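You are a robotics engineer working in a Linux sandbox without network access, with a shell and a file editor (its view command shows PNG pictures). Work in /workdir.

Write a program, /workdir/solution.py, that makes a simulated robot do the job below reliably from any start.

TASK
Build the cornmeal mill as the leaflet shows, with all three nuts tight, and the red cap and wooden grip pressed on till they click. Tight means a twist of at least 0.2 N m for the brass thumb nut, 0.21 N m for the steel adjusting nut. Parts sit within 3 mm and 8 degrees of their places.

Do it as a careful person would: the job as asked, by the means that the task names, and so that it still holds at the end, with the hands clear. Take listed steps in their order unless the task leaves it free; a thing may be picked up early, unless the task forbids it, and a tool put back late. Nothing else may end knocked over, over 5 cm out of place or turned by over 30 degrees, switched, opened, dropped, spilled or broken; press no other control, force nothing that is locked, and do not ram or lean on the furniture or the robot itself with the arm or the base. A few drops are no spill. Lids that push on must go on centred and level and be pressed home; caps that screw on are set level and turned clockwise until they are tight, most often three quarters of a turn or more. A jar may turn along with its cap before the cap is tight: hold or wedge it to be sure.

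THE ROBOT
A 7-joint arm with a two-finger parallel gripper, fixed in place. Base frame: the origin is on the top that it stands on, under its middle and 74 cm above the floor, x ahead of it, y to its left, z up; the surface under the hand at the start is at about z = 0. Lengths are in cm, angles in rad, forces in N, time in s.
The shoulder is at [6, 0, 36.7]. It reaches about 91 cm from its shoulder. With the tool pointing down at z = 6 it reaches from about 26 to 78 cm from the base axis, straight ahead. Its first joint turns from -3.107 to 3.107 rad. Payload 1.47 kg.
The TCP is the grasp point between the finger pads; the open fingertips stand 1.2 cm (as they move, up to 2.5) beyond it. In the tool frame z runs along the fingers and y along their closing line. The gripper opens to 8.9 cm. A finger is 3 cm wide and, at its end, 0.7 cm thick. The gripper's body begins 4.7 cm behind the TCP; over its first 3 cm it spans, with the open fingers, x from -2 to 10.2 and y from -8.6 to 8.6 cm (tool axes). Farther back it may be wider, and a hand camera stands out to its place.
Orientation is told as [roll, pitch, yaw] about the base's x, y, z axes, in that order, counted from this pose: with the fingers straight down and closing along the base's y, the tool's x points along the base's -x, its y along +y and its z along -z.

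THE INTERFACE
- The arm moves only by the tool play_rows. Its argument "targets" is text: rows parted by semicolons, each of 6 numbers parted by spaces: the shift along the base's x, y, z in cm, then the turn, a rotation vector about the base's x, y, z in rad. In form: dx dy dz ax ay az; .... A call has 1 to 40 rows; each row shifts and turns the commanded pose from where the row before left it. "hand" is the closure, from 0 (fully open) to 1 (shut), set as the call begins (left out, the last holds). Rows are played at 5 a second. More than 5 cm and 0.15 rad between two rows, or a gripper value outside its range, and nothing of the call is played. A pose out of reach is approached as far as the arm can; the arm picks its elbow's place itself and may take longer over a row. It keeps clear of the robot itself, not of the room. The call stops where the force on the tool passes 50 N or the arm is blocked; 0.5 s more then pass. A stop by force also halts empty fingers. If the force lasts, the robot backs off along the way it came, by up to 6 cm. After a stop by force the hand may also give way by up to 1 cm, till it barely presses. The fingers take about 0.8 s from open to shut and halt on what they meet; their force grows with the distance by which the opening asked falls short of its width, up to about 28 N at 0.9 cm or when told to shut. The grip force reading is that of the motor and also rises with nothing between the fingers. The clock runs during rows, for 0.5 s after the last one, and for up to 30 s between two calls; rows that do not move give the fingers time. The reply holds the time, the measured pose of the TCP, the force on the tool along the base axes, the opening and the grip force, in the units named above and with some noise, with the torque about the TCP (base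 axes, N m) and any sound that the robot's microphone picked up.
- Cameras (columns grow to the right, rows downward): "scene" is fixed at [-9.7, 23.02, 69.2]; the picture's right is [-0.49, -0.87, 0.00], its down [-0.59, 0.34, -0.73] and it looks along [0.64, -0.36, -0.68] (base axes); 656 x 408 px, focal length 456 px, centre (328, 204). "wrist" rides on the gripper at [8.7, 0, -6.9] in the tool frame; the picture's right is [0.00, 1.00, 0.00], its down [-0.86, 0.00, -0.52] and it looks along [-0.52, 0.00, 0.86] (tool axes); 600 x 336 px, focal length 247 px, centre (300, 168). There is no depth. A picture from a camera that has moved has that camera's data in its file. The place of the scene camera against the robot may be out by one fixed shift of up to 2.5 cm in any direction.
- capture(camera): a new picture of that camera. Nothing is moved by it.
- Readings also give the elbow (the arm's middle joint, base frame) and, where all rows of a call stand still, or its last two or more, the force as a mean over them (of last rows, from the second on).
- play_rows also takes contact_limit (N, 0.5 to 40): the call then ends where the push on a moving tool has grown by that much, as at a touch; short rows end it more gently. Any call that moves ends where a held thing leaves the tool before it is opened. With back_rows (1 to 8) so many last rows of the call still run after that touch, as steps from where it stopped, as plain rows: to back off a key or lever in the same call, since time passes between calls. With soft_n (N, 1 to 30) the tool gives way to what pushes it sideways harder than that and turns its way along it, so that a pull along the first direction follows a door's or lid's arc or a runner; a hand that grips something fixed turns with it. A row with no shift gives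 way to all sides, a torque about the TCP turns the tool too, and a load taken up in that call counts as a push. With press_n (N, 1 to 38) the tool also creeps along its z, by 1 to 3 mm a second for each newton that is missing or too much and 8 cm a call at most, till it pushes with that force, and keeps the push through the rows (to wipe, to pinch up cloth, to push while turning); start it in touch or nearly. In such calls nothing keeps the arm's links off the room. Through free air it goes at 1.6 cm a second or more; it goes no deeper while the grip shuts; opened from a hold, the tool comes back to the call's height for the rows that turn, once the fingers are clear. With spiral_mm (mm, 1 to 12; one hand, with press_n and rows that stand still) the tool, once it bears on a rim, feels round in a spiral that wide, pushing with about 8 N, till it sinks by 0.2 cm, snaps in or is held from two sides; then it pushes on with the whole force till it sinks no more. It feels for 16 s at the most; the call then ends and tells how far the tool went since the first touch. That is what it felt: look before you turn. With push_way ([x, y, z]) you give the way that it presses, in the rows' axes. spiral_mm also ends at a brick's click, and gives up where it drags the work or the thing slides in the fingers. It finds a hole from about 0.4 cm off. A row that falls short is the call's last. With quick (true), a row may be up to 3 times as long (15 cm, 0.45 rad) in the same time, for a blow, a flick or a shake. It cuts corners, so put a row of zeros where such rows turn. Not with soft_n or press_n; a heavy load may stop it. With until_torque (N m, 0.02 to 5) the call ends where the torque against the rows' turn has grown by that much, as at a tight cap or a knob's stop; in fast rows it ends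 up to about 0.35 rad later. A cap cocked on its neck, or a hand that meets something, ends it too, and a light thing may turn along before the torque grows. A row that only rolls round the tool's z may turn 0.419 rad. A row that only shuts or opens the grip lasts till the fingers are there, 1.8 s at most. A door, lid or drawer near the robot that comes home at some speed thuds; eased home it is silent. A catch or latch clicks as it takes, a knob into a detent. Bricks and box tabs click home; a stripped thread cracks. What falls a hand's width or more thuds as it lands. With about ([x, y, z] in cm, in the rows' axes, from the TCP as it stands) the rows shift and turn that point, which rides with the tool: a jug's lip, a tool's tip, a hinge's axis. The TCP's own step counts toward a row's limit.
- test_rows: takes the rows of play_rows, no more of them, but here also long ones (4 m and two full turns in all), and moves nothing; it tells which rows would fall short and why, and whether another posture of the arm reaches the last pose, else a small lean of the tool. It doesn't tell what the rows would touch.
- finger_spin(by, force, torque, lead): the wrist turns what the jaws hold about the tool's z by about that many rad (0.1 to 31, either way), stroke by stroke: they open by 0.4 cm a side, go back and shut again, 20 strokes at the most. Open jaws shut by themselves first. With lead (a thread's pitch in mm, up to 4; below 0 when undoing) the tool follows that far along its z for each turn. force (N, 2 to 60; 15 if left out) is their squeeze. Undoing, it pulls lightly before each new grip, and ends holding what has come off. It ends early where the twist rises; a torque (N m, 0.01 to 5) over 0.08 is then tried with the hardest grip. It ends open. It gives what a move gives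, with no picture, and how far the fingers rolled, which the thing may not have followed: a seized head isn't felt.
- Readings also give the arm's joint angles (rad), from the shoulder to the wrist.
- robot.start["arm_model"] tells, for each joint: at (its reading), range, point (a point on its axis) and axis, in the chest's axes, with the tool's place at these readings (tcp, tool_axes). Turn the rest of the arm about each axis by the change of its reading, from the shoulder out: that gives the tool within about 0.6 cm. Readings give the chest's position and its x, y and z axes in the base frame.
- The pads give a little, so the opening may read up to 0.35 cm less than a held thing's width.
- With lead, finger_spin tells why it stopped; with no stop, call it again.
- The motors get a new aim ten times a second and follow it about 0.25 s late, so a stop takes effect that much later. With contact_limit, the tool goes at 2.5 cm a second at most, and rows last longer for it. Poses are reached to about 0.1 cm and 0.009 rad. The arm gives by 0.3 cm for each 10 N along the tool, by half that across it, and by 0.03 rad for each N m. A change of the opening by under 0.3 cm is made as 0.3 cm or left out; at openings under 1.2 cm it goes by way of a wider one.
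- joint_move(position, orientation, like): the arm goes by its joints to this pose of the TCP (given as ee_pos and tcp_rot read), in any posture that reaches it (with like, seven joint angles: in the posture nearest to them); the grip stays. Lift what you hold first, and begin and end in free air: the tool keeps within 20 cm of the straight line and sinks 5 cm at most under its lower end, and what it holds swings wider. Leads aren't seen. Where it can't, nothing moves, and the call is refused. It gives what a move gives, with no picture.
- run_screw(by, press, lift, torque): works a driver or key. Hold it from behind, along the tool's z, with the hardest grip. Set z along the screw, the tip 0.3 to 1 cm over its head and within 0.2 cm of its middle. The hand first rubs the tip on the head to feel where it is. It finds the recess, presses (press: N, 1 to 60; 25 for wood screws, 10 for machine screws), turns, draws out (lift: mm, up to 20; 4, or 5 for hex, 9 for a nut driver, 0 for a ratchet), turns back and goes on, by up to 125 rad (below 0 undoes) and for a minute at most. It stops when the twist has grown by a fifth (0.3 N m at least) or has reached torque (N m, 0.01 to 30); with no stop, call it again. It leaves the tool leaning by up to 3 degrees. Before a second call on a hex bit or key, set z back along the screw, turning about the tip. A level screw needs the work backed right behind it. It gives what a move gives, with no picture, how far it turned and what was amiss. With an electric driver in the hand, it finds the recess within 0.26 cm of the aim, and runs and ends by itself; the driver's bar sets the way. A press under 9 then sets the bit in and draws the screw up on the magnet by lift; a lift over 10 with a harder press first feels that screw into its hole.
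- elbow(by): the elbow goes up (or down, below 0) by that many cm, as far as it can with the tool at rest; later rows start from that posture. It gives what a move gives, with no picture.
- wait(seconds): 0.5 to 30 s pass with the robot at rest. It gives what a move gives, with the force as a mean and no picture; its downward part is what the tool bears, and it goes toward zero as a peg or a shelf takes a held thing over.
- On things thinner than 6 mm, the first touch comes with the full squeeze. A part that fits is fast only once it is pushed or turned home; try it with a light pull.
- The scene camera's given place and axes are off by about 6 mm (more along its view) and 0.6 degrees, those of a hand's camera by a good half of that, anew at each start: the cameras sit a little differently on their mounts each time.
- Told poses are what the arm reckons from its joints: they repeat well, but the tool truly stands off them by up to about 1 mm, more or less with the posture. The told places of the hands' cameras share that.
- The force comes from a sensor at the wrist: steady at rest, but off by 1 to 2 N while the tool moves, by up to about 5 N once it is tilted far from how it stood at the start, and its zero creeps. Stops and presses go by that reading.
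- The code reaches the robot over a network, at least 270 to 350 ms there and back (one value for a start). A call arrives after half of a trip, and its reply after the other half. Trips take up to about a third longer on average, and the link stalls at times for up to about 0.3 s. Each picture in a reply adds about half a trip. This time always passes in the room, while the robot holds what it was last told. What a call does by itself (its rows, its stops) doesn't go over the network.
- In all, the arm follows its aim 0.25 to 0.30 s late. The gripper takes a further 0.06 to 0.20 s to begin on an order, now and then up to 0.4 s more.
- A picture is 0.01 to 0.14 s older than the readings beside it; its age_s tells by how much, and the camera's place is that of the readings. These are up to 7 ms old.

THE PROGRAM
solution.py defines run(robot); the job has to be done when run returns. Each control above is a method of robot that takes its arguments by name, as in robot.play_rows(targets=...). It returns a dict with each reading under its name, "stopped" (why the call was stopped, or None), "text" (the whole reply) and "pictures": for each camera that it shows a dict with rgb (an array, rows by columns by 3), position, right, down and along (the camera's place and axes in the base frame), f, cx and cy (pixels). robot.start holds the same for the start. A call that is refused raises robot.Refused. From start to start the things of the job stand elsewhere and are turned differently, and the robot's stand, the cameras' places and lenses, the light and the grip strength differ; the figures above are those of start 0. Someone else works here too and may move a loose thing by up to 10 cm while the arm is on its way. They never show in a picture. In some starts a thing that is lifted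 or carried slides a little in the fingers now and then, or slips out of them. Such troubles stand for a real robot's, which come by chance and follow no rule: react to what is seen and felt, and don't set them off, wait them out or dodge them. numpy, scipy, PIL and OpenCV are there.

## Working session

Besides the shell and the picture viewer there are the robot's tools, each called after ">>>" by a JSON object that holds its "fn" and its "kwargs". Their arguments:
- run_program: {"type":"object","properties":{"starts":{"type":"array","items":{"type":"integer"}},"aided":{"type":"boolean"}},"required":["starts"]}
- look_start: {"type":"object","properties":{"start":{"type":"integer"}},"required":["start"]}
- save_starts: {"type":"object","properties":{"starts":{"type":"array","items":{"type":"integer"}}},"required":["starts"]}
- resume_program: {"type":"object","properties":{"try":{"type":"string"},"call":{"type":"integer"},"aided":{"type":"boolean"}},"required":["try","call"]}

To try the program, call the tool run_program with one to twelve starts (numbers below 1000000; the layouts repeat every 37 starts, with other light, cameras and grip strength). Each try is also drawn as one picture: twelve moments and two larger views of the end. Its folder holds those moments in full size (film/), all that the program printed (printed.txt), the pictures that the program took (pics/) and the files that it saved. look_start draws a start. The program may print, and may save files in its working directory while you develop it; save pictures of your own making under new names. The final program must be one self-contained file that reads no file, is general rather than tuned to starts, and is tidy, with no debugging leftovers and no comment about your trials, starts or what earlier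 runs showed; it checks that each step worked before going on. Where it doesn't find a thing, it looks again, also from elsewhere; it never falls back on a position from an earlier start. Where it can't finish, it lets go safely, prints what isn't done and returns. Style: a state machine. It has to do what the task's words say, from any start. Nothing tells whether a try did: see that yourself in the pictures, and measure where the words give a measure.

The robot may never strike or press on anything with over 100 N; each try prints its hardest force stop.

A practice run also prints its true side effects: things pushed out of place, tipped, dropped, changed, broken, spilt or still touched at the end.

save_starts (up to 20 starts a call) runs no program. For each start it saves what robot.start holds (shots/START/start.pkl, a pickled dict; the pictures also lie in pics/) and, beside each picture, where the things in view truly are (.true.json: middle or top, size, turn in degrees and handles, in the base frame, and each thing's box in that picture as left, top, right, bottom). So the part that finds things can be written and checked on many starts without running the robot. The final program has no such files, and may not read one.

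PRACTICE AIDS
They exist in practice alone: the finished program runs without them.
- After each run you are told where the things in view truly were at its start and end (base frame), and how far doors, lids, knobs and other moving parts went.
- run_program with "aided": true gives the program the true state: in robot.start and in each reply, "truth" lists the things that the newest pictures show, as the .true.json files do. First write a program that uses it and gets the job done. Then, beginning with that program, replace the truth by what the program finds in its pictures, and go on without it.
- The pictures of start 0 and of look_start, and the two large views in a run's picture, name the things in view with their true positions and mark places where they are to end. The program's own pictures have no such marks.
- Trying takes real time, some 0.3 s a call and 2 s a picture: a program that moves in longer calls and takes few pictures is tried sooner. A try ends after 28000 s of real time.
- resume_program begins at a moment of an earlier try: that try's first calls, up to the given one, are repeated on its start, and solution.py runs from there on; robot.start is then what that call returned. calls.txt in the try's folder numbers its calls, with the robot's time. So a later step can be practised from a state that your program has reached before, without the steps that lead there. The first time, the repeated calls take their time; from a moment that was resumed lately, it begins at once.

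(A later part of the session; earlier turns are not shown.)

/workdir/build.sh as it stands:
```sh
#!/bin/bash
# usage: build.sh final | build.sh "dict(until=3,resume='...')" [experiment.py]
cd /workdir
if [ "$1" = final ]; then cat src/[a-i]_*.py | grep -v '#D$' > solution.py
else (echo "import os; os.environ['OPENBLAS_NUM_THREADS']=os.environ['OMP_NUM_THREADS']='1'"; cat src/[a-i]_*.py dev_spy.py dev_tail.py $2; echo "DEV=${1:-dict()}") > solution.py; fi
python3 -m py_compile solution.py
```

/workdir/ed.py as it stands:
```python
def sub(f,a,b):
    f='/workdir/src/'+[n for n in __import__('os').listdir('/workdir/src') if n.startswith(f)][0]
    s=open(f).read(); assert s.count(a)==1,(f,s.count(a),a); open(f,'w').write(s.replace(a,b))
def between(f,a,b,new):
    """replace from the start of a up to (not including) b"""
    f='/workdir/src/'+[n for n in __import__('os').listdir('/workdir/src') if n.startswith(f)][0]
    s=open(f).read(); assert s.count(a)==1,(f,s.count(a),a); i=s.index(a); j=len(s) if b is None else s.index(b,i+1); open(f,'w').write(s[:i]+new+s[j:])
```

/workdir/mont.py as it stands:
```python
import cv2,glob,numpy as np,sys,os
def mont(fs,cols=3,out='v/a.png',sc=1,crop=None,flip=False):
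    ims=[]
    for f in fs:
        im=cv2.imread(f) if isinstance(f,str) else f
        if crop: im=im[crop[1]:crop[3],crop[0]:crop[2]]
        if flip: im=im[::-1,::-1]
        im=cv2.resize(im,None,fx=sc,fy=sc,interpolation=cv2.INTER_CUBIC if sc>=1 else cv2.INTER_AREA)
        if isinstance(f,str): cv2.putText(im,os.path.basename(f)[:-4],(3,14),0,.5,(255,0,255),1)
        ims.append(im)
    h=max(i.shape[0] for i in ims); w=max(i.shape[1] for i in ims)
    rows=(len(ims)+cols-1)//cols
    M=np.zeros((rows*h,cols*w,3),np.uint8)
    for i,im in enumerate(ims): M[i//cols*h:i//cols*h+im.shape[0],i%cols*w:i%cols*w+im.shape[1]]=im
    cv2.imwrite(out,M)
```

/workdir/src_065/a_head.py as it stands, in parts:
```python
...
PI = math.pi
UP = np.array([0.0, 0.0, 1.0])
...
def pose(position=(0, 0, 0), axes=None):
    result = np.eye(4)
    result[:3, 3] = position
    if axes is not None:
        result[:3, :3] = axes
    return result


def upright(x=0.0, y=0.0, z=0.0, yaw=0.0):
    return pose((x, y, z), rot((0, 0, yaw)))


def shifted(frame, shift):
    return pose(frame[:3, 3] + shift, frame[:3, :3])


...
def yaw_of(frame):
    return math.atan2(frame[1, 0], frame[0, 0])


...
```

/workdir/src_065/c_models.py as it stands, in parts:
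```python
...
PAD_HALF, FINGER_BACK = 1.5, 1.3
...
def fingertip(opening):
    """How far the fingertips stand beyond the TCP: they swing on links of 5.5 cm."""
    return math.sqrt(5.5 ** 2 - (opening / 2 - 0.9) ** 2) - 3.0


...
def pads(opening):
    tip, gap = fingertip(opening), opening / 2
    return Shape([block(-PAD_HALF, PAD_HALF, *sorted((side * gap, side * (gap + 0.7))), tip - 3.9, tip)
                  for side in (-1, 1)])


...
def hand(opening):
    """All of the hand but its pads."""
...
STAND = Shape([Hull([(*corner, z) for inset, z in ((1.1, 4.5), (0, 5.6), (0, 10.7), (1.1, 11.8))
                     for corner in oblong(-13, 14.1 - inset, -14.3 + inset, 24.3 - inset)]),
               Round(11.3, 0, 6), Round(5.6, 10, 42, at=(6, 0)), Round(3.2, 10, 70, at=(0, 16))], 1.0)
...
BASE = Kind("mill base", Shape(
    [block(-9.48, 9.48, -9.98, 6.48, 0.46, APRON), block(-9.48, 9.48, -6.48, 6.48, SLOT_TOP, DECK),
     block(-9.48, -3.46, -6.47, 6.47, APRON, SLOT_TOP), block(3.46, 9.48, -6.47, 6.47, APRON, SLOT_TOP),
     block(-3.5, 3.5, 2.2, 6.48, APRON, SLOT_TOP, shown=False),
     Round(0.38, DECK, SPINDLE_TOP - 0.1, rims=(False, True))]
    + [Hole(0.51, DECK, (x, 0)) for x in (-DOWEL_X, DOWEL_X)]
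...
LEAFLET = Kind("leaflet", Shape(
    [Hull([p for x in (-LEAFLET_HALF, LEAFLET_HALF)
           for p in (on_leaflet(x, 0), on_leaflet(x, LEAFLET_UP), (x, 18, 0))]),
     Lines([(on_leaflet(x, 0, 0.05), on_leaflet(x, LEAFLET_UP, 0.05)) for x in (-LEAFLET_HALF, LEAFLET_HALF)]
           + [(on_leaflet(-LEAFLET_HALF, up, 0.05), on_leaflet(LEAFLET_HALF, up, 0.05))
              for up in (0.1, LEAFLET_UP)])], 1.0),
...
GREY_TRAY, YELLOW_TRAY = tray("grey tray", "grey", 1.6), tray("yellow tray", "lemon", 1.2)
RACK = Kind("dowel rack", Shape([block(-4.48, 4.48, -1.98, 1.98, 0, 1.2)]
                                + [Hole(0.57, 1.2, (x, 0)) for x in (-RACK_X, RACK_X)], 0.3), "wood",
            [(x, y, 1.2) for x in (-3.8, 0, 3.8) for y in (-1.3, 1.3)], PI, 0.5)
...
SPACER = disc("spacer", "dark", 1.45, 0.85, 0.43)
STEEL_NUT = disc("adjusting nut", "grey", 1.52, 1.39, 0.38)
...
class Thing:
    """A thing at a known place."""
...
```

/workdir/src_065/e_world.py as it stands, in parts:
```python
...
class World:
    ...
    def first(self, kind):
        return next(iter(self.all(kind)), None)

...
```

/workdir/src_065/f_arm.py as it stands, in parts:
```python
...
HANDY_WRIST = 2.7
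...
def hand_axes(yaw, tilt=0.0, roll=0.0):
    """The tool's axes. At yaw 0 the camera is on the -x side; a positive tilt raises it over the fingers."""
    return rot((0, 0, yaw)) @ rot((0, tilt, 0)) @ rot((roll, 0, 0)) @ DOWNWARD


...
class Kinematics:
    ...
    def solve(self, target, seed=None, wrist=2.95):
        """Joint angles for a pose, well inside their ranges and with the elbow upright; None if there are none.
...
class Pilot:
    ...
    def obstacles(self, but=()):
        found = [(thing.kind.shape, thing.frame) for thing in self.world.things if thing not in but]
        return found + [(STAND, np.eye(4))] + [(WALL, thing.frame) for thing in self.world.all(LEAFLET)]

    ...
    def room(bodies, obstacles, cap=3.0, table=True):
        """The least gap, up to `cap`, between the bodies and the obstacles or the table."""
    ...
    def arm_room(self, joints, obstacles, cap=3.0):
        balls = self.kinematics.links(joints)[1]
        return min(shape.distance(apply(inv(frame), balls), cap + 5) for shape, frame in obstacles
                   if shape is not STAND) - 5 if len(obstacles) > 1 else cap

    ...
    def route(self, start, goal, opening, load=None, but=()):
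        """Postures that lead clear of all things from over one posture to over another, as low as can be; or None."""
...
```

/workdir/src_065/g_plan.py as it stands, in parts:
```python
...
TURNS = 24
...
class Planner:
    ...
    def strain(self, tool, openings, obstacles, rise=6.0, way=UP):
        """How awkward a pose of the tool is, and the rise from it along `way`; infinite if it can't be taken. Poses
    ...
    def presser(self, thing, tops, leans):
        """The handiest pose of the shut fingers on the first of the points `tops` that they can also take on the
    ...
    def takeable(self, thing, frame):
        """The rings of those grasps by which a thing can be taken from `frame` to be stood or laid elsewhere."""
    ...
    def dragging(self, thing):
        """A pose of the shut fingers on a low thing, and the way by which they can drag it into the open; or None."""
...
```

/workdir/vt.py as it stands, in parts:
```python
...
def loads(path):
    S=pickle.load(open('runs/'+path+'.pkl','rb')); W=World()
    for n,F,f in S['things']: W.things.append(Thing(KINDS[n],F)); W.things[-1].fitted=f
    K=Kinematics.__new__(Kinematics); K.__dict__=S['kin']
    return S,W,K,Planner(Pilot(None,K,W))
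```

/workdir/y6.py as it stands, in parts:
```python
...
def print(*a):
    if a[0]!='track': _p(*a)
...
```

View /workdir/runs/065_start35/film.png

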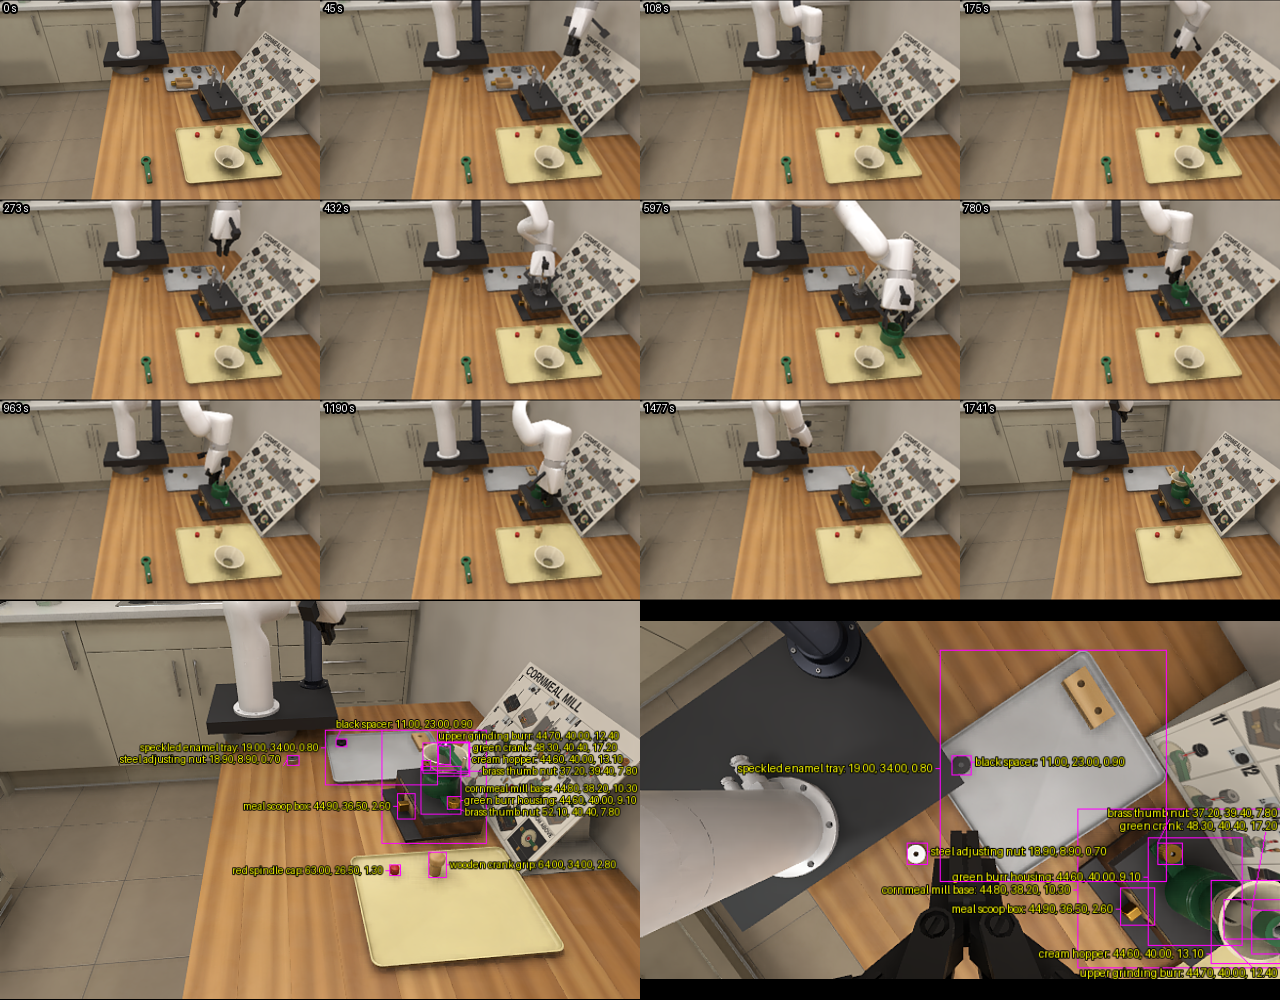

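```bash
cd /workdir && sed -n '1,/^class Pilot/p' src/f_arm.py; grep -n "STAND" -A4 src/c_models.py | head -30; sed -n 1,58p src/c_models.py
```

```text
# ---------------------------------------------------------------- the arm

DOWNWARD = np.diag([-1.0, 1.0, -1.0])
TOOL_GIVE = np.diag([0.015, 0.015, 0.03])
JOINT_GIVE = np.diag(0.01 / np.array([1500, 1500, 1000, 1000, 1000, 800, 800]))
FELL_SHORT = "out of reach, approached as far as the arm can"
REFUSED = "refused"
EASY = np.array([PI, PI, 0, PI, 0, PI, 2.2])
HANDY_WRIST = 2.7


class Setback(Exception):
    """A step did not go as meant. `retry` names the state that takes it up."""

    def __init__(self, reason, retry="recover"):
        super().__init__(reason)
        self.retry = retry


def hand_axes(yaw, tilt=0.0, roll=0.0):
    """The tool's axes. At yaw 0 the camera is on the -x side; a positive tilt raises it over the fingers."""
    return rot((0, 0, yaw)) @ rot((0, tilt, 0)) @ rot((roll, 0, 0)) @ DOWNWARD


def bearing(point):
    return math.atan2(point[1] - ARM_AXIS[1], point[0] - ARM_AXIS[0])


class Kinematics:
    """The arm's joints, from the model that the robot tells."""

    def __init__(self, start):
        model, chest = start["arm_model"], np.array(start["chest position"])
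        self.rest, self.limits = np.array(model["at"]), np.array(model["range"]).T
        self.points, self.axes = np.array(model["point"]) + chest, np.array(model["axis"], float)
        self.axes /= np.linalg.norm(self.axes, axis=1)[:, None]
        self.tool = pose(model["tcp"] + chest, Rotation.from_matrix(np.array(model["tool_axes"]).T).as_matrix())

    def forward(self, joints):
        """The tool's pose, and a point on each joint's axis with its direction."""
        turn, shift, points, axes = np.eye(3), np.zeros(3), np.empty((7, 3)), np.empty((7, 3))
        for k, change in enumerate(joints - self.rest):
            points[k], axes[k] = turn @ self.points[k] + shift, turn @ self.axes[k]
            turn = turn @ rot(self.axes[k] * change)
            shift = points[k] - turn @ self.points[k]
        return pose(shift, turn) @ self.tool, points, axes

    def solve(self, target, seed=None, wrist=2.95):
        """Joint angles for a pose, well inside their ranges and with the elbow upright; None if there are none.
        The last joint keeps within `wrist`."""
        heading = bearing(target[:3, 3] - 24 * target[:3, 2])
        if seed is None:
            seed = (heading, 0.3, 0, 1.4, 0, 0.9, wrap(heading - math.atan2(-target[0, 1], target[1, 1]) - PI))
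        joints = np.array(seed, float)
        for _ in range(40):
            tool, points, axes = self.forward(joints)
            error = np.r_[(target[:3, 3] - tool[:3, 3]) / 30, rotvec(target[:3, :3] @ tool[:3, :3].T)]
            slopes = np.vstack([np.cross(axes, tool[:3, 3] - points).T / 30, axes.T])
            pull = (np.clip(joints, -EASY, EASY) - joints) * (0, 0, 0.3, 0.6, 0.15, 0, 0.6)
            damping = np.eye(6) * (1e-5 + 0.05 * error @ error)
            change = pull + slopes.T @ np.linalg.solve(slopes @ slopes.T + damping, error - slopes @ pull)
            if np.abs(change).max() < 4e-3 and np.abs(error).max() < 1e-3:
                break
            joints += change * min(1.0, 0.5 / np.abs(change).max())
            joints[:6] = np.clip(joints[:6], self.limits[0, :6] + 0.08, self.limits[1, :6] - 0.08)
            joints[6] = wrap(joints[6])
        return joints if np.abs(error).max() < 2e-3 and joints[3] > 0.55 and abs(joints[6]) < wrist else None

    def give(self, joints):
        """The matrix that tells how far a force moves the fingertips: a push from below also moves them outward."""
        tool, points, axes = self.forward(joints)
        levers = np.cross(axes, apply(tool, (0, 0, 2)) - points)
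        return levers.T @ JOINT_GIVE @ levers + tool[:3, :3] @ TOOL_GIVE @ tool[:3, :3].T

    def links(self, joints):
        """The tool's pose, and the middles of balls of 5 cm radius that cover the forearm and the wrist."""
        tool, points, axes = self.forward(joints)
        forearm = points[5] - np.arange(0, 36, 3.0)[:, None] * axes[4]
        wrist = tool[:3, 3] - np.array([[21.0], [24.0], [27.0]]) * tool[:3, 2]
        return tool, np.vstack([forearm, wrist, (points[5] + wrist[1]) / 2])


class Arm:
    """The robot's controls, in terms of poses. `aim` is the commanded pose, about which the tool wanders a little."""

    def __init__(self, robot):
        self.robot, self.reading, self.kinematics = robot, robot.start, Kinematics(robot.start)
        self.aim, self.correction, self.clicks = self.tool, np.eye(4), 0

    @property
    def tool(self):
        return pose(self.reading["ee_pos"], hand_axes(*self.reading["tcp_rot"][::-1]))

    @property
    def joints(self):
        return np.array(self.reading["joint angles"])

    @property
    def opening(self):
        return self.reading["opening"]

    @property
    def force(self):
        return np.array(self.reading["wrist_force"])

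    @property
    def twist(self):
        return self.reading["moment"][2]

    def call(self, control, **arguments):
        """Works one of the robot's controls; tells why it was stopped or refused, if it was."""
        try:
            self.reading = getattr(self.robot, control)(**arguments)
        except self.robot.Refused as refusal:
            return f"{REFUSED}: {refusal}"
        self.clicks += "snap" in str(self.reading.get("heard"))
        return self.reading["stopped"] or self.reading.get(FELL_SHORT)

    def play(self, rows, **options):
        """Plays up to 40 rows that lie on one line; tells why they were stopped, if they were."""
        text = ";".join(" ".join(f"{value:.5f}" for value in row) for row in rows)
        stopped = self.call("play_rows", targets=text, **options)
        whole, tool = np.sum(rows, 0), self.tool
        for part in (slice(0, 3), slice(3, 6)) if stopped else ():
            got = change_to(self.aim, tool)[part] @ whole[part] / max(1e-12, whole[part] @ whole[part])
            whole[part] *= np.clip(got, -0.5, 1.2)
        self.aim = nudged(self.aim, whole)
        unloaded = shifted(tool, -self.kinematics.give(self.joints) @ self.force)
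        slack = change_to(self.aim, unloaded)
        if "now the measured one" in self.reading["text"] or norm(slack[:3]) > 2.5 or norm(slack[3:]) > 0.15:
            self.aim = tool
        elif "press_n" in options:
            self.aim = unloaded
        return stopped

    def line(self, target, step=2.0, turn=0.12, **options):
        whole = change_to(self.aim, target)
        count = min(40, max(1, math.ceil(max(norm(whole[:3]) / step, norm(whole[3:]) / turn))))
        return self.play([whole / count] * count, **options)

    def shift(self, shift, step=2.0, **options):
        return self.line(shifted(self.aim, shift), step, **options)

    def press(self, place, most, floor, idle):
        """Pushes down along the upright line through `place`, by stages, till the tool has sunk to the height
        `floor`, something clicks, or it sinks no more under the force `most`. `idle` is the force reading without a
        touch."""
        clicks = self.clicks
        for _ in range(40):
            height, felt, give = self.tool[2, 3], self.force - idle, self.kinematics.give(self.joints)
            more = min(4.0, most - felt[2])
            target = shifted(place, -give @ np.r_[0.6 * felt[:2], max(0.0, felt[2]) + more])
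            target[2, 3] = self.aim[2, 3] - more * give[2, 2]
            stopped = self.line(target, 0.08)
            rests = more < 2 and self.tool[2, 3] > height - 0.015
            if stopped or rests or self.clicks > clicks or self.tool[2, 3] < floor:
                break

    def turn(self, angle, step=0.4, sink=0.0, **options):
        """Turns the tool about the upright through it, counter-clockwise, as it sinks by `sink`."""
        count = min(40, max(1, math.ceil(abs(angle) / step)))
        return self.play([np.array([0, 0, -sink, 0, 0, angle]) / count] * count, **options)

    def swing(self, joints):
        """Moves to a posture by the joints or, where the robot finds no such way, warily along it by short lines."""
        start, target = self.joints, self.kinematics.forward(joints)[0]
        angles = Rotation.from_matrix(target[:3, :3] @ DOWNWARD).as_euler("xyz")
        stopped = self.call("joint_move", position=target[:3, 3].tolist(), orientation=angles.tolist(),
                            like=joints.tolist())
        if stopped and stopped.startswith(REFUSED):
            tools = (self.kinematics.forward(posture)[0] for posture in np.linspace(start, joints, 7)[1:])
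            return next(filter(None, (self.line(tool, 3.0, contact_limit=10) for tool in tools)), None)
        self.aim = self.tool if stopped else target
        return stopped

    def unwind(self):
        """Turns the wrist away from its limit, and sets the elbow upright."""
        if abs(self.joints[2]) > 0.5:
            self.turn(math.copysign(1.8, self.joints[6]))
            self.call("elbow", by=25)

    def grip(self, opening):
        self.play([np.zeros(6)] * 4, hand=float(np.clip(1 - opening / WIDEST, 0, 1)))

    def rest(self, seconds=0.5):
        self.call("wait", seconds=seconds)

    def look(self):
        self.rest()
        return View(self.robot.capture(camera="wrist")["pictures"]["wrist"], self.opening, self.correction)


class Pilot:
57:STAND = Shape([Hull([(*corner, z) for inset, z in ((1.1, 4.5), (0, 5.6), (0, 10.7), (1.1, 11.8))
58-                     for corner in oblong(-13, 14.1 - inset, -14.3 + inset, 24.3 - inset)]),
59-               Round(11.3, 0, 6), Round(5.6, 10, 42, at=(6, 0)), Round(3.2, 10, 70, at=(0, 16))], 1.0)
60-
61-
# ---------------------------------------------------------------- the robot's own shape (tool frame)

PAD_HALF, FINGER_BACK = 1.5, 1.3
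WIDEST = 8.9
CAMERA_PITCH = 0.5433
CAMERA_MOUNT = pose((8.663, 0, -6.957), rot((0, -CAMERA_PITCH, 0)) @ rot((0, 0, PI / 2)))
ARM_AXIS = np.array([6.0, 0.0, 0.0])


def fingertip(opening):
    """How far the fingertips stand beyond the TCP: they swing on links of 5.5 cm."""
    return math.sqrt(5.5 ** 2 - (opening / 2 - 0.9) ** 2) - 3.0


@functools.lru_cache(maxsize=None)
def pads(opening):
    tip, gap = fingertip(opening), opening / 2
    return Shape([block(-PAD_HALF, PAD_HALF, *sorted((side * gap, side * (gap + 0.7))), tip - 3.9, tip)
                  for side in (-1, 1)])


@functools.lru_cache(maxsize=None)
def hand(opening):
    """All of the hand but its pads."""
    tip, gap = fingertip(opening), opening / 2
    reach = np.interp(opening, (0, 2.7, 5.7, WIDEST), (5.0, 6.2, 7.5, 8.6))
    level = np.interp(opening, (0, 2.7, 5.7, WIDEST), (-4.0, -4.3, -5.0, -6.4))
    palm = [(x * s, y * t, z) for x, y, z in ((2.0, 4.6, -4.7), (2.3, 5.1, -5.6), (3.75, 4.7, -14), (3.75, 3.8, -15))
            for s in (-1, 1) for t in (-1, 1)]
    lens = [(x, y, z) for x in (-1.25, 1.25) for y in (-1.25, 1.25) for z in (-2.5, -0.2)]
    strut = [(x, y, z + t) for x, z in ((3.2, -12.4), (8.4, -8.9)) for y in (-0.5, 0.5) for t in (-0.5, 0.5)]
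    pieces = [Hull(palm), Hull(apply(CAMERA_MOUNT, lens)), Hull(strut), block(-5.6, -3, -1.7, 1.7, -11.7, -8.2),
              Round(4.0, -19, -15), block(-1, 1, -5.4, -3, -17.5, -15.4)]
    for side in (-1, 1):
        knuckle = [(gap + 0.1, tip - 3.9), (gap + 1.5, tip - 3.8), (gap + 1.6, tip - 5), (gap * 0.3 + 0.2, -4.9),
                   (gap * 0.3 + 1.8, -5.5)]
        link = [(gap + 1.0, tip - 4.2), (gap + 3.5, tip - 5.3), (reach, level), (reach - 0.4, level - 1),
                (4.5, level - 2.4)]
        pieces += [block(-0.95, 0.95, *sorted((side * (gap + 0.7), side * (gap + FINGER_BACK))), tip - 4.2, tip - 0.95),
                   Hull([(x, side * y, z) for y, z in knuckle for x in (-1.55, 1.55)]),
                   Hull([(x, side * y, z) for y, z in link for x in (-0.7, 0.7)])]
    return Shape(pieces, 0.7)


def finger_edges(opening):
    """The fingers' outline as the wrist camera sees it."""
    tip, segments = fingertip(opening), []
    for side in (-1, 1):
        face = side * (opening / 2 + 0.02)
        segments += [((1.5, face + side * 0.24, tip - 0.15), (1.5, face + side * 0.58, tip - 0.15)),
                     ((1.2, face, tip - 0.12), (-1.2, face, tip - 0.12)),
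                     ((-1.48, face, tip - 0.4), (-1.48, face, tip - 3.0))]
    return Shape([Lines(segments)], 0.12)


# the robot's stand, with the margin that the arm keeps from it by itself
STAND = Shape([Hull([(*corner, z) for inset, z in ((1.1, 4.5), (0, 5.6), (0, 10.7), (1.1, 11.8))
                     for corner in oblong(-13, 14.1 - inset, -14.3 + inset, 24.3 - inset)]),
```

```bash
cd /workdir && export OMP_NUM_THREADS=1 OPENBLAS_NUM_THREADS=1; cat > z19.py <<'E'
exec(open('vt.py').read())
S,W,K,P=loads('064_start5/st_52') if 0 else loads(sorted(glob.glob('runs/064_start5/st_*.pkl'))[0][5:-4])
def world(tx,pos,kind=SPACER):
    W.things=[Thing(GREY_TRAY,upright(tx,34)),Thing(YELLOW_TRAY,upright(tx+52,34)),Thing(BASE,upright(tx+25.7,38)),Thing(RACK,upright(tx-5.5,45.5,.4)),Thing(LEAFLET,upright(tx+26,59.7-9.65)),Thing(kind,upright(*pos,.4))]
    return W.things[-1]
def why(tool,openings,obstacles,rise,way):
    pl=P.pilot; joints=K.solve(tool,wrist=HANDY_WRIST)
    if joints is None: return 'ik'
    if K.solve(shifted(tool,rise*way),joints) is None: return 'ik2'
    if pl.arm_room(joints,obstacles)<.7: return 'arm'
    o=openings[0]; st=[(STAND,np.eye(4))]
    r=pl.room([(hand(o),tool),(pads(o),tool)],st,table=False); r2=pl.room([(hand(o),tool)],[x for x in obstacles if x[0] is not STAND])
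    r3=pl.room([(part(o),shifted(tool,up*way)) for part in (pads,hand) for up in (2,4,6)],st,table=False)
    return f'{r:.1f}/{r2:.1f}/{r3:.1f}'
if __name__=='__main__':
  for tx,pos in ((19,(11,23)),(14,(6,23))):
    t=world(tx,pos); obs=P.pilot.obstacles((t,)); print(pos,'drag',P.dragging(t))
    for tilt in (0.5,0.7,0.9,1.1,-0.45,-0.6,-0.7):
        out=[]
        for turn in range(0,24):
            axes=hand_axes(2*PI*turn/24,tilt); tool=pose(t.position+.85*UP-axes@(-math.copysign(1.5,tilt),0,fingertip(0)),axes)
            w=why(tool,(0.0,),obs,3.0,-axes[:,2])
            if '/' in w and float(w.split('/')[0])>-1: out.append((turn,w))
        print('  ',tilt,out)
E
python3 z19.py
```

```text
(11, 23) drag None
   0.5 []
   0.7 []
   0.9 [(7, '-0.6/1.6/-0.6')]
   1.1 [(0, '-0.8/1.8/-0.9'), (1, '-0.8/1.8/-0.9'), (2, '-0.6/1.8/-0.7'), (3, '-0.6/1.9/-0.4'), (4, '-0.3/1.9/-0.3'), (7, '-0.2/0.7/-0.2'), (8, '-0.3/0.6/-0.3')]
   -0.45 []
   -0.6 []
   -0.7 []
(6, 23) drag None
   0.5 []
   0.7 []
   0.9 []
   1.1 [(4, '-0.3/1.9/-0.3'), (8, '-0.3/0.6/-0.3')]
   -0.45 []
   -0.6 []
   -0.7 []
```

```bash
cd /workdir && export OMP_NUM_THREADS=1 OPENBLAS_NUM_THREADS=1; cat > e1.py <<'E'
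exec(open('ed.py').read())
between('g','PRESSING_LEANS =','class Step','''# the tilt and the roll of the shut fingers, and the place on their tips that bears
PRESSING_LEANS = [(tilt, 0.0, (offset, 0.0)) for tilt, offset in (
    (0.0, 0.0), (0.12, 0.9), (0.12, 1.2), (0.18, 1.2), (0.25, 1.2), (-0.35, -1.2))]
DRAGGING_LEANS = (
    [(tilt, 0.0, (-math.copysign(PAD_HALF, tilt), 0.0)) for tilt in (0.25, -0.25, 0.5, -0.45, 0.7, -0.6, 0.9)]
    + [(0.0, side * roll, (0.0, -side * 0.7)) for roll in (0.7, 0.8, 0.9, 1.0) for side in (-1, 1)])


''')
between('g','    def presser(','    def box_fits','''    def presser(self, thing, tops, leans):
        """The handiest pose of the shut fingers, with one of the `leans`, on the first of the points `tops` that they
        can also take on the others; or None."""
        obstacles, heading = self.pilot.obstacles((thing,)), yaw_of(self.world.first(BASE).frame)
        least, chosen = math.inf, None
        for (tilt, roll, bearer), turn in itertools.product(leans, range(TURNS)):
            cost = 2 * abs(tilt) + 3 * abs(roll)
            axes = hand_axes(heading + 2 * PI * turn / TURNS, tilt, roll)
            tools = [pose(top - axes @ (*bearer, fingertip(0)), axes) for top in tops]
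            worst = 0.0
            for tool in tools:
                if cost + worst < least:
                    worst = max(worst, self.strain(tool, (0.0,), obstacles, 3.0, -axes[:, 2]))
            if cost + worst < least:
                least, chosen = cost + worst, tools[0]
        return chosen

''')
E
python3 e1.py; cat > z20.py <<'E'
from z19 import *
for tx,pos,kind,byaw in ((19,(11,23),SPACER,.07),(14,(6,23),SPACER,1.4),(14,(6,23),SPACER,0.13),(14,(13,23),STEEL_NUT,1.4),(24,(16,18),SPACER,1.3),(14,(6,22.7),SPACER,1.4),(19,(10.7,22.7),SPACER,.07)):
    t=world(tx,pos,kind); W.first(BASE).frame=upright(tx+25.7,38,0,byaw)
    if pos==(16,18): W.things[0].frame=upright(24,29)
    if tx==14 and kind is SPACER: W.things.append(Thing(STEEL_NUT,upright(13,23,.4)))
    t0=time.time(); r=P.dragging(t); print(pos,kind.name,'takeable',bool(P.takeable(t,t.frame)),round(time.time()-t0,1),end=' ')
    if r is None: print(None); continue
    tool,way=r; j=K.solve(tool); up=K.solve(shifted(tool,-7*tool[:3,2])); home=K.solve(pose((45,10,35),hand_axes(PI)))
    print(way,tool[:3,2],tool[:3,1],j,why(tool,(0.,),P.pilot.obstacles((t,)),3,-tool[:3,2]),up is not None and P.pilot.route(home,up,0.0) is not None)
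E
python3 z20.py
```

```text
(11, 23) spacer takeable False 14.3 [5.196 3.    0.   ] [ 0.059 -0.839 -0.54 ] [-0.038  0.539 -0.841] [ 1.506  0.793 -0.025  2.062 -0.123  1.282 -1.634] 0.7/1.1/1.0 True
(6, 23) spacer takeable False 9.7 [3.    5.196 0.   ] [ 0.076 -0.838 -0.54 ] [-0.049  0.538 -0.841] [ 1.617  0.793 -0.008  2.061 -0.041  1.287 -1.592] 0.8/0.8/1.1 True
(6, 23) spacer takeable False 8.9 [3.    5.196 0.   ] [-0.111 -0.834 -0.54 ] [ 0.071  0.536 -0.841] [ 1.493  0.792  0.01   2.062  0.05   1.286 -1.546] 0.8/1.1/1.0 True
(13, 23) adjusting nut takeable False 6.0 [2.598 1.5   0.   ] [-0.78  -0.071 -0.622] [ 0.619  0.056 -0.783] [ 0.627  0.606  0.149  2.405  0.544  0.964 -1.388] 0.4/1.9/0.5 True
(16, 18) spacer takeable False 4.1 [2.598 1.5   0.   ] [-0.435  0.004 -0.9  ] [-0.009 -1.     0.   ] [0.7   0.279 0.174 2.825 0.744 0.444 0.146] 0.9/1.7/1.0 True
(6, 22.7) spacer takeable False 9.6 [3.    5.196 0.   ] [ 0.076 -0.838 -0.54 ] [-0.049  0.538 -0.841] [ 1.617  0.788 -0.008  2.073 -0.041  1.28  -1.592] 0.6/0.8/0.9 True
(10.7, 22.7) spacer takeable False 14.9 [5.196 3.    0.   ] [ 0.059 -0.839 -0.54 ] [-0.038  0.539 -0.841] [ 1.512  0.787 -0.024  2.075 -0.119  1.274 -1.63 ] 0.5/0.9/0.7 True
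```

```bash
cd /workdir; ./build.sh "dict(save=('drag','seek','recover'))"; cat sb.sh; cat ev.py | head -30
```

```text
#!/bin/bash
# sb.sh run... : setbacks and notable lines
for r in "$@"; do echo "--- $r"; awk '/^  #/{n=$1} /^== /{st=$3" "$4} /^[a-z_]+: |^wriggled|^Not done|^The mill|^Traceback|Error|^refresh|^relocate/{print n, st, "|", substr($0,1,150)}' /workdir/runs/$r/log.txt; done
exec(open('vt.py').read())
WANT={'meal scoop box':(0,-2.3),'green burr housing':(0,0),'cream hopper':(0,0),'black spacer':(0,0),'steel adjusting nut':(0,0),'red spindle cap':(0,0),'wooden crank grip':(7.5,0),'green crank':(0,0),'upper grinding burr':(0,0),'lower grinding burr':(0,0),'bronze bearing':(0,0)}
for run in sys.argv[1:]:
    D=pickle.load(open(f'runs/{run}/survey.pkl','rb')); now=D['now']; now=list(now.values()) if isinstance(now,dict) else now
    B=[tframe(t) for t in now if 'mill base' in t['name']][0]; out=[]
    for t in now:
        if t['name'] in WANT:
            F=inv(B)@tframe(t); d=F[:2,3]-WANT[t['name']]
            out.append(f"{t['name'].split()[-1][:5]} {d[0]:.2f},{d[1]:.2f}")
    print(run,' | '.join(out))
```

>>> {"fn": "run_program", "kwargs": {"starts": [36,35], "aided": true}}

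```text
start 36: the program ran to its end; ended at 1840 s after 964 calls; force stops 0; side effects: none; picture: runs/066_start36/film.png
truly, at the start (base frame, cm): cornmeal mill base middle [39.7, 30.9, 10.3], turned 80.0 degrees; meal scoop box middle [20.8, 26.6, 1.8], turned 0.0 degrees; steel dowel middle [6.0, 45.5, 2.2], turned 0.0 degrees; steel dowel middle [11.0, 45.5, 2.2], turned 0.0 degrees; lower grinding burr middle [6.5, 37.5, 1.3], turned 0.0 degrees; bronze bearing middle [14.0, 37.5, 0.9], turned 0.0 degrees; upper grinding burr middle [21.2, 43.0, 4.7], turned 0.0 degrees; green burr housing middle [64.9, 43.0, 3.3], turned -4.0 degrees; cream hopper middle [71.9, 32.0, 2.5], turned -4.0 degrees; green crank middle [68.1, 21.6, 2.2], turned -4.0 degrees; black spacer middle [6.0, 23.0, 0.9], turned 0.0 degrees; brass thumb nut middle [6.0, 30.0, 1.3], turned 0.0 degrees; brass thumb nut middle [13.0, 30.0, 1.3], turned 0.0 degrees; steel adjusting nut middle [13.0, 23.0, 1.1], turned 0.0 degrees; red spindle cap middle [57.3, 26.0, 1.3], turned -4.0 degrees; wooden crank grip middle [58.8, 33.4, 2.8], turned -4.0 degrees
truly, at the end (base frame, cm): cornmeal mill base middle [39.7, 30.9, 10.3], turned 80.0 degrees; meal scoop box middle [41.4, 30.4, 2.6], turned 80.0 degrees; upper grinding burr middle [37.9, 31.2, 12.4], turned -39.0 degrees; green burr housing middle [37.9, 31.2, 9.1], turned -101.0 degrees; cream hopper middle [38.0, 31.1, 13.1], turned 1.0 degrees; green crank middle [38.5, 34.7, 17.4], turned 80.0 degrees; black spacer middle [37.9, 31.1, 17.2], turned -33.0 degrees; brass thumb nut middle [39.3, 38.6, 7.8], turned 7.0 degrees; brass thumb nut middle [36.6, 23.8, 7.8], turned -85.0 degrees; steel adjusting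 nut middle [37.9, 31.2, 18.4], turned 87.0 degrees; red spindle cap middle [37.9, 31.2, 20.4], turned -60.0 degrees; wooden crank grip middle [39.2, 38.6, 19.2], turned 1.0 degrees; mill leaflet middle [40.0, 59.8, 13.3], turned 0.0 degrees; speckled enamel tray middle [14.0, 34.0, 0.8], turned 0.0 degrees; pale yellow enamel tray middle [65.8, 32.9, 0.6], turned -4.0 degrees

start 35: the program ran to its end; ended at 1815 s after 946 calls; force stops 0; side effects: none; picture: runs/066_start35/film.png
truly, at the start (base frame, cm): cornmeal mill base middle [44.8, 38.2, 10.3], turned 4.0 degrees; meal scoop box middle [25.8, 26.6, 1.8], turned 0.0 degrees; steel dowel middle [11.0, 45.5, 2.2], turned 0.0 degrees; steel dowel middle [16.0, 45.5, 2.2], turned 0.0 degrees; lower grinding burr middle [11.5, 37.5, 1.3], turned 0.0 degrees; bronze bearing middle [19.0, 37.5, 0.9], turned 0.0 degrees; upper grinding burr middle [26.2, 43.0, 4.7], turned 0.0 degrees; green burr housing middle [69.5, 44.0, 3.3], turned 0.0 degrees; cream hopper middle [77.2, 33.5, 2.5], turned 0.0 degrees; green crank middle [76.8, 6.9, 1.8], turned 5.0 degrees; black spacer middle [11.0, 23.0, 0.9], turned 0.0 degrees; brass thumb nut middle [11.0, 30.0, 1.3], turned 0.0 degrees; brass thumb nut middle [18.0, 30.0, 1.3], turned 0.0 degrees; steel adjusting nut middle [18.9, 8.9, 0.7], turned 147.0 degrees; red spindle cap middle [63.0, 26.5, 1.3], turned 0.0 degrees; wooden crank grip middle [64.0, 34.0, 2.8], turned 0.0 degrees
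truly, at the end (base frame, cm): cornmeal mill base middle [44.8, 38.2, 10.3], turned 4.0 degrees; meal scoop box middle [44.9, 36.5, 2.6], turned 4.0 degrees; upper grinding burr middle [44.6, 39.9, 12.4], turned 4.0 degrees; green burr housing middle [44.6, 40.0, 9.1], turned 3.0 degrees; cream hopper middle [44.6, 40.0, 13.1], turned 61.0 degrees; green crank middle [48.1, 40.2, 17.4], turned 3.0 degrees; black spacer middle [44.6, 39.9, 17.2], turned -5.0 degrees; brass thumb nut middle [52.1, 40.4, 7.8], turned -21.0 degrees; brass thumb nut middle [37.2, 39.4, 7.8], turned -159.0 degrees; steel adjusting nut middle [44.7, 39.9, 18.4], turned -26.0 degrees; red spindle cap middle [44.7, 39.9, 20.4], turned 47.0 degrees; wooden crank grip middle [52.1, 40.4, 19.2], turned 4.0 degrees; mill leaflet middle [45.0, 59.8, 13.3], turned 0.0 degrees; speckled enamel tray middle [19.0, 34.0, 0.8], turned 0.0 degrees; pale yellow enamel tray middle [71.0, 34.0, 0.6], turned 0.0 degrees
```

```bash
cd /workdir; ./build.sh final && cp solution.py final_067.py && rm -rf src_067 && cp -r src src_067; awk 'length>120' solution.py | wc -l; ./sb.sh 066_start36 066_start35; awk '/^== drag/{f=1} /^== approach/{f=0} f' runs/066_start36/log.txt | grep -v "wait\|capture" | cut -c1-215 | head -40
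```

```text
0
--- 066_start36
#55 scoop box | refresh thumb nut
#55 scoop box | refresh spacer
#225 lower burr | wriggled 17.19311055396396 16.610427723551123
#684 spacer  | drag: the spacer was out of reach
#727 adjusting nut | drag: the adjusting nut was out of reach
#742 adjusting nut | park: there is no clear way
#861 adjusting nut | line_up: the crank was not in line
#964   | The mill is built.
--- 066_start35
#678 spacer  | drag: the spacer was out of reach
#843 adjusting nut | line_up: the crank was not in line
#946   | The mill is built.
== drag spacer
saved 673 cpu 57
  #674 t1272.7 play_rows {targets: (4, [0.0, 0.0, 0.0, 0.0, 0.0, 0.0]), hand: 1.0} -> [38.55, 34.62, 25.91] [0.0, -0.002, -1.742] F [-0.9, 0.4, 0.2] M [-0.05, -0.11, 0.03] o 0.0 21.6    
  #675 t1275.2 joint_move {like: [1.61, 0.68, -0.01, 1.99, -0.03, 1.37, -1.59]} -> [5.63, 30.28, 7.7] [-0.9, 0.002, 0.084] F [-1.6, 1.3, 0.0] M [-0.12, -0.12, 0.21] o 0.0 21.1 [1.557, 0.684, 0.054, 1.991, -0.065, 1.
confirm spacer 0.85 [ 0.104 -0.097  0.   ] -0.0
  #678 t1281.0 play_rows {targets: (15, [0.398, -4.984, -3.995, 0.0, 0.0, 0.0]), contact_limit: 4} -> [6.15, 25.36, 3.64] [-0.901, 0.002, 0.08] F [-1.7, 1.4, 0.1] M [-0.11, -0.13, 0.23] o 0.0 20.3    
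  #679 t1283.7 play_rows {targets: (12, [0.037, -0.468, -0.773, 0.0, 0.0, 0.0]), contact_limit: 3} -> [6.14, 25.13, 3.21] [-0.901, 0.002, 0.08] F [-1.8, 1.1, 0.6] M [-0.13, -0.16, 0.24] o 0.0 21.0  stopped in row 9:
  #680 t1290.6 play_rows {targets: (30, [3.0, 5.196, 0.0, 0.0, 0.0, 0.0]), press_n: 4, push_way: [0, 0, -1]} -> [9.12, 30.21, 3.22] [-0.903, 0.002, 0.08] F [-2.5, -0.1, 3.3] M [-0.22, -0.12, 0.19] o 0.0 20.8    || s
  #681 t1291.8 play_rows {targets: (1, [0.0, 0.0, 0.4, 0.0, 0.0, 0.0])} -> [9.18, 30.22, 3.49] [-0.901, 0.002, 0.08] F [-1.8, 1.2, 0.0] M [-0.11, -0.14, 0.24] o 0.0 20.5    || spacer[9.0, 28.0, 0.9] y0 t0 z0.4
  #682 t1293.5 play_rows {targets: (4, [-0.434, 5.466, 4.351, 0.0, 0.0, 0.0])} -> [8.63, 35.63, 7.85] [-0.901, 0.002, 0.08] F [-1.7, 1.2, -0.1] M [-0.11, -0.12, 0.22] o 0.0 20.9    
confirm spacer 0.87 [-0.043 -0.148  0.   ] -0.0
drag: the spacer was out of reach
== choose spacer
saved 684 cpu 66
== drag adjusting nut
saved 714 cpu 70
  #715 t1373.2 play_rows {targets: (4, [0.0, 0.0, 0.0, 0.0, 0.0, 0.0]), hand: 1.0} -> [37.09, 31.13, 25.87] [0.0, -0.241, -2.288] F [-0.7, 0.2, -0.3] M [-0.03, -0.07, 0.05] o 0.0 22.8    
  #716 t1374.5 play_rows {targets: (1, [-0.623, 0.061, 2.842, -0.0, 0.011, 0.018])} -> [36.47, 31.19, 28.76] [0.001, -0.25, -2.269] F [-0.4, 0.4, 0.1] M [-0.05, -0.04, 0.05] o 0.0 22.3    
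  #717 t1377.4 joint_move {like: [1.34, 0.28, -0.01, 1.88, -0.04, 1.87, 1.53]} -> [14.26, 30.29, 29.21] [0.899, 0.003, 2.959] F [-1.4, 0.9, 0.0] M [-0.09, -0.1, 0.21] o 0.0 22.4 [1.312, 0.284, 0.028, 1.885, -0.045, 
  #718 t1379.9 play_rows {targets: (8, [0.004, 0.012, -21.014, 0.0, 0.0, 0.0])} -> [14.32, 30.3, 8.22] [0.899, 0.001, 2.959] F [-1.3, 1.0, -0.1] M [-0.09, -0.09, 0.21] o 0.0 22.8    
confirm adjusting nut 0.74 [-0.075 -0.062  0.   ] -0.0
  #721 t1385.7 play_rows {targets: (15, [-0.91, -4.93, -3.978, 0.0, 0.0, 0.0]), contact_limit: 4} -> [13.38, 25.29, 4.11] [0.899, 0.001, 2.959] F [-1.2, 0.9, 0.0] M [-0.07, -0.07, 0.18] o 0.0 22.3    
  #722 t1388.5 play_rows {targets: (12, [-0.085, -0.462, -0.773, 0.0, 0.0, 0.0]), contact_limit: 3} -> [13.32, 25.1, 3.71] [0.899, 0.001, 2.959] F [-1.5, 1.1, 0.6] M [-0.09, -0.1, 0.22] o 0.0 23.4  stopped in row 9:
  #723 t1392.4 play_rows {targets: (15, [0.0, 3.0, 0.0, 0.0, 0.0, 0.0]), press_n: 4, push_way: [0, 0, -1]} -> [13.26, 27.97, 3.72] [0.902, 0.002, 2.958] F [-1.2, -0.7, 3.9] M [-0.17, -0.08, 0.23] o 0.0 21.7    || nu
  #724 t1393.6 play_rows {targets: (1, [0.0, 0.0, 0.4, 0.0, 0.0, 0.0])} -> [13.32, 28.08, 4.0] [0.902, 0.002, 2.958] F [-1.2, 0.8, -0.1] M [-0.09, -0.08, 0.19] o 0.0 22.6    
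  #725 t1395.3 play_rows {targets: (4, [0.995, 5.392, 4.351, 0.0, 0.0, 0.0])} -> [14.27, 33.46, 8.35] [0.902, 0.0, 2.96] F [-1.3, 0.8, -0.4] M [-0.12, -0.09, 0.2] o 0.0 22.6    
confirm adjusting nut 0.65 [ 0.047 -0.11   0.   ] -0.0
drag: the adjusting nut was out of reach
== choose adjusting nut
saved 727 cpu 75
```

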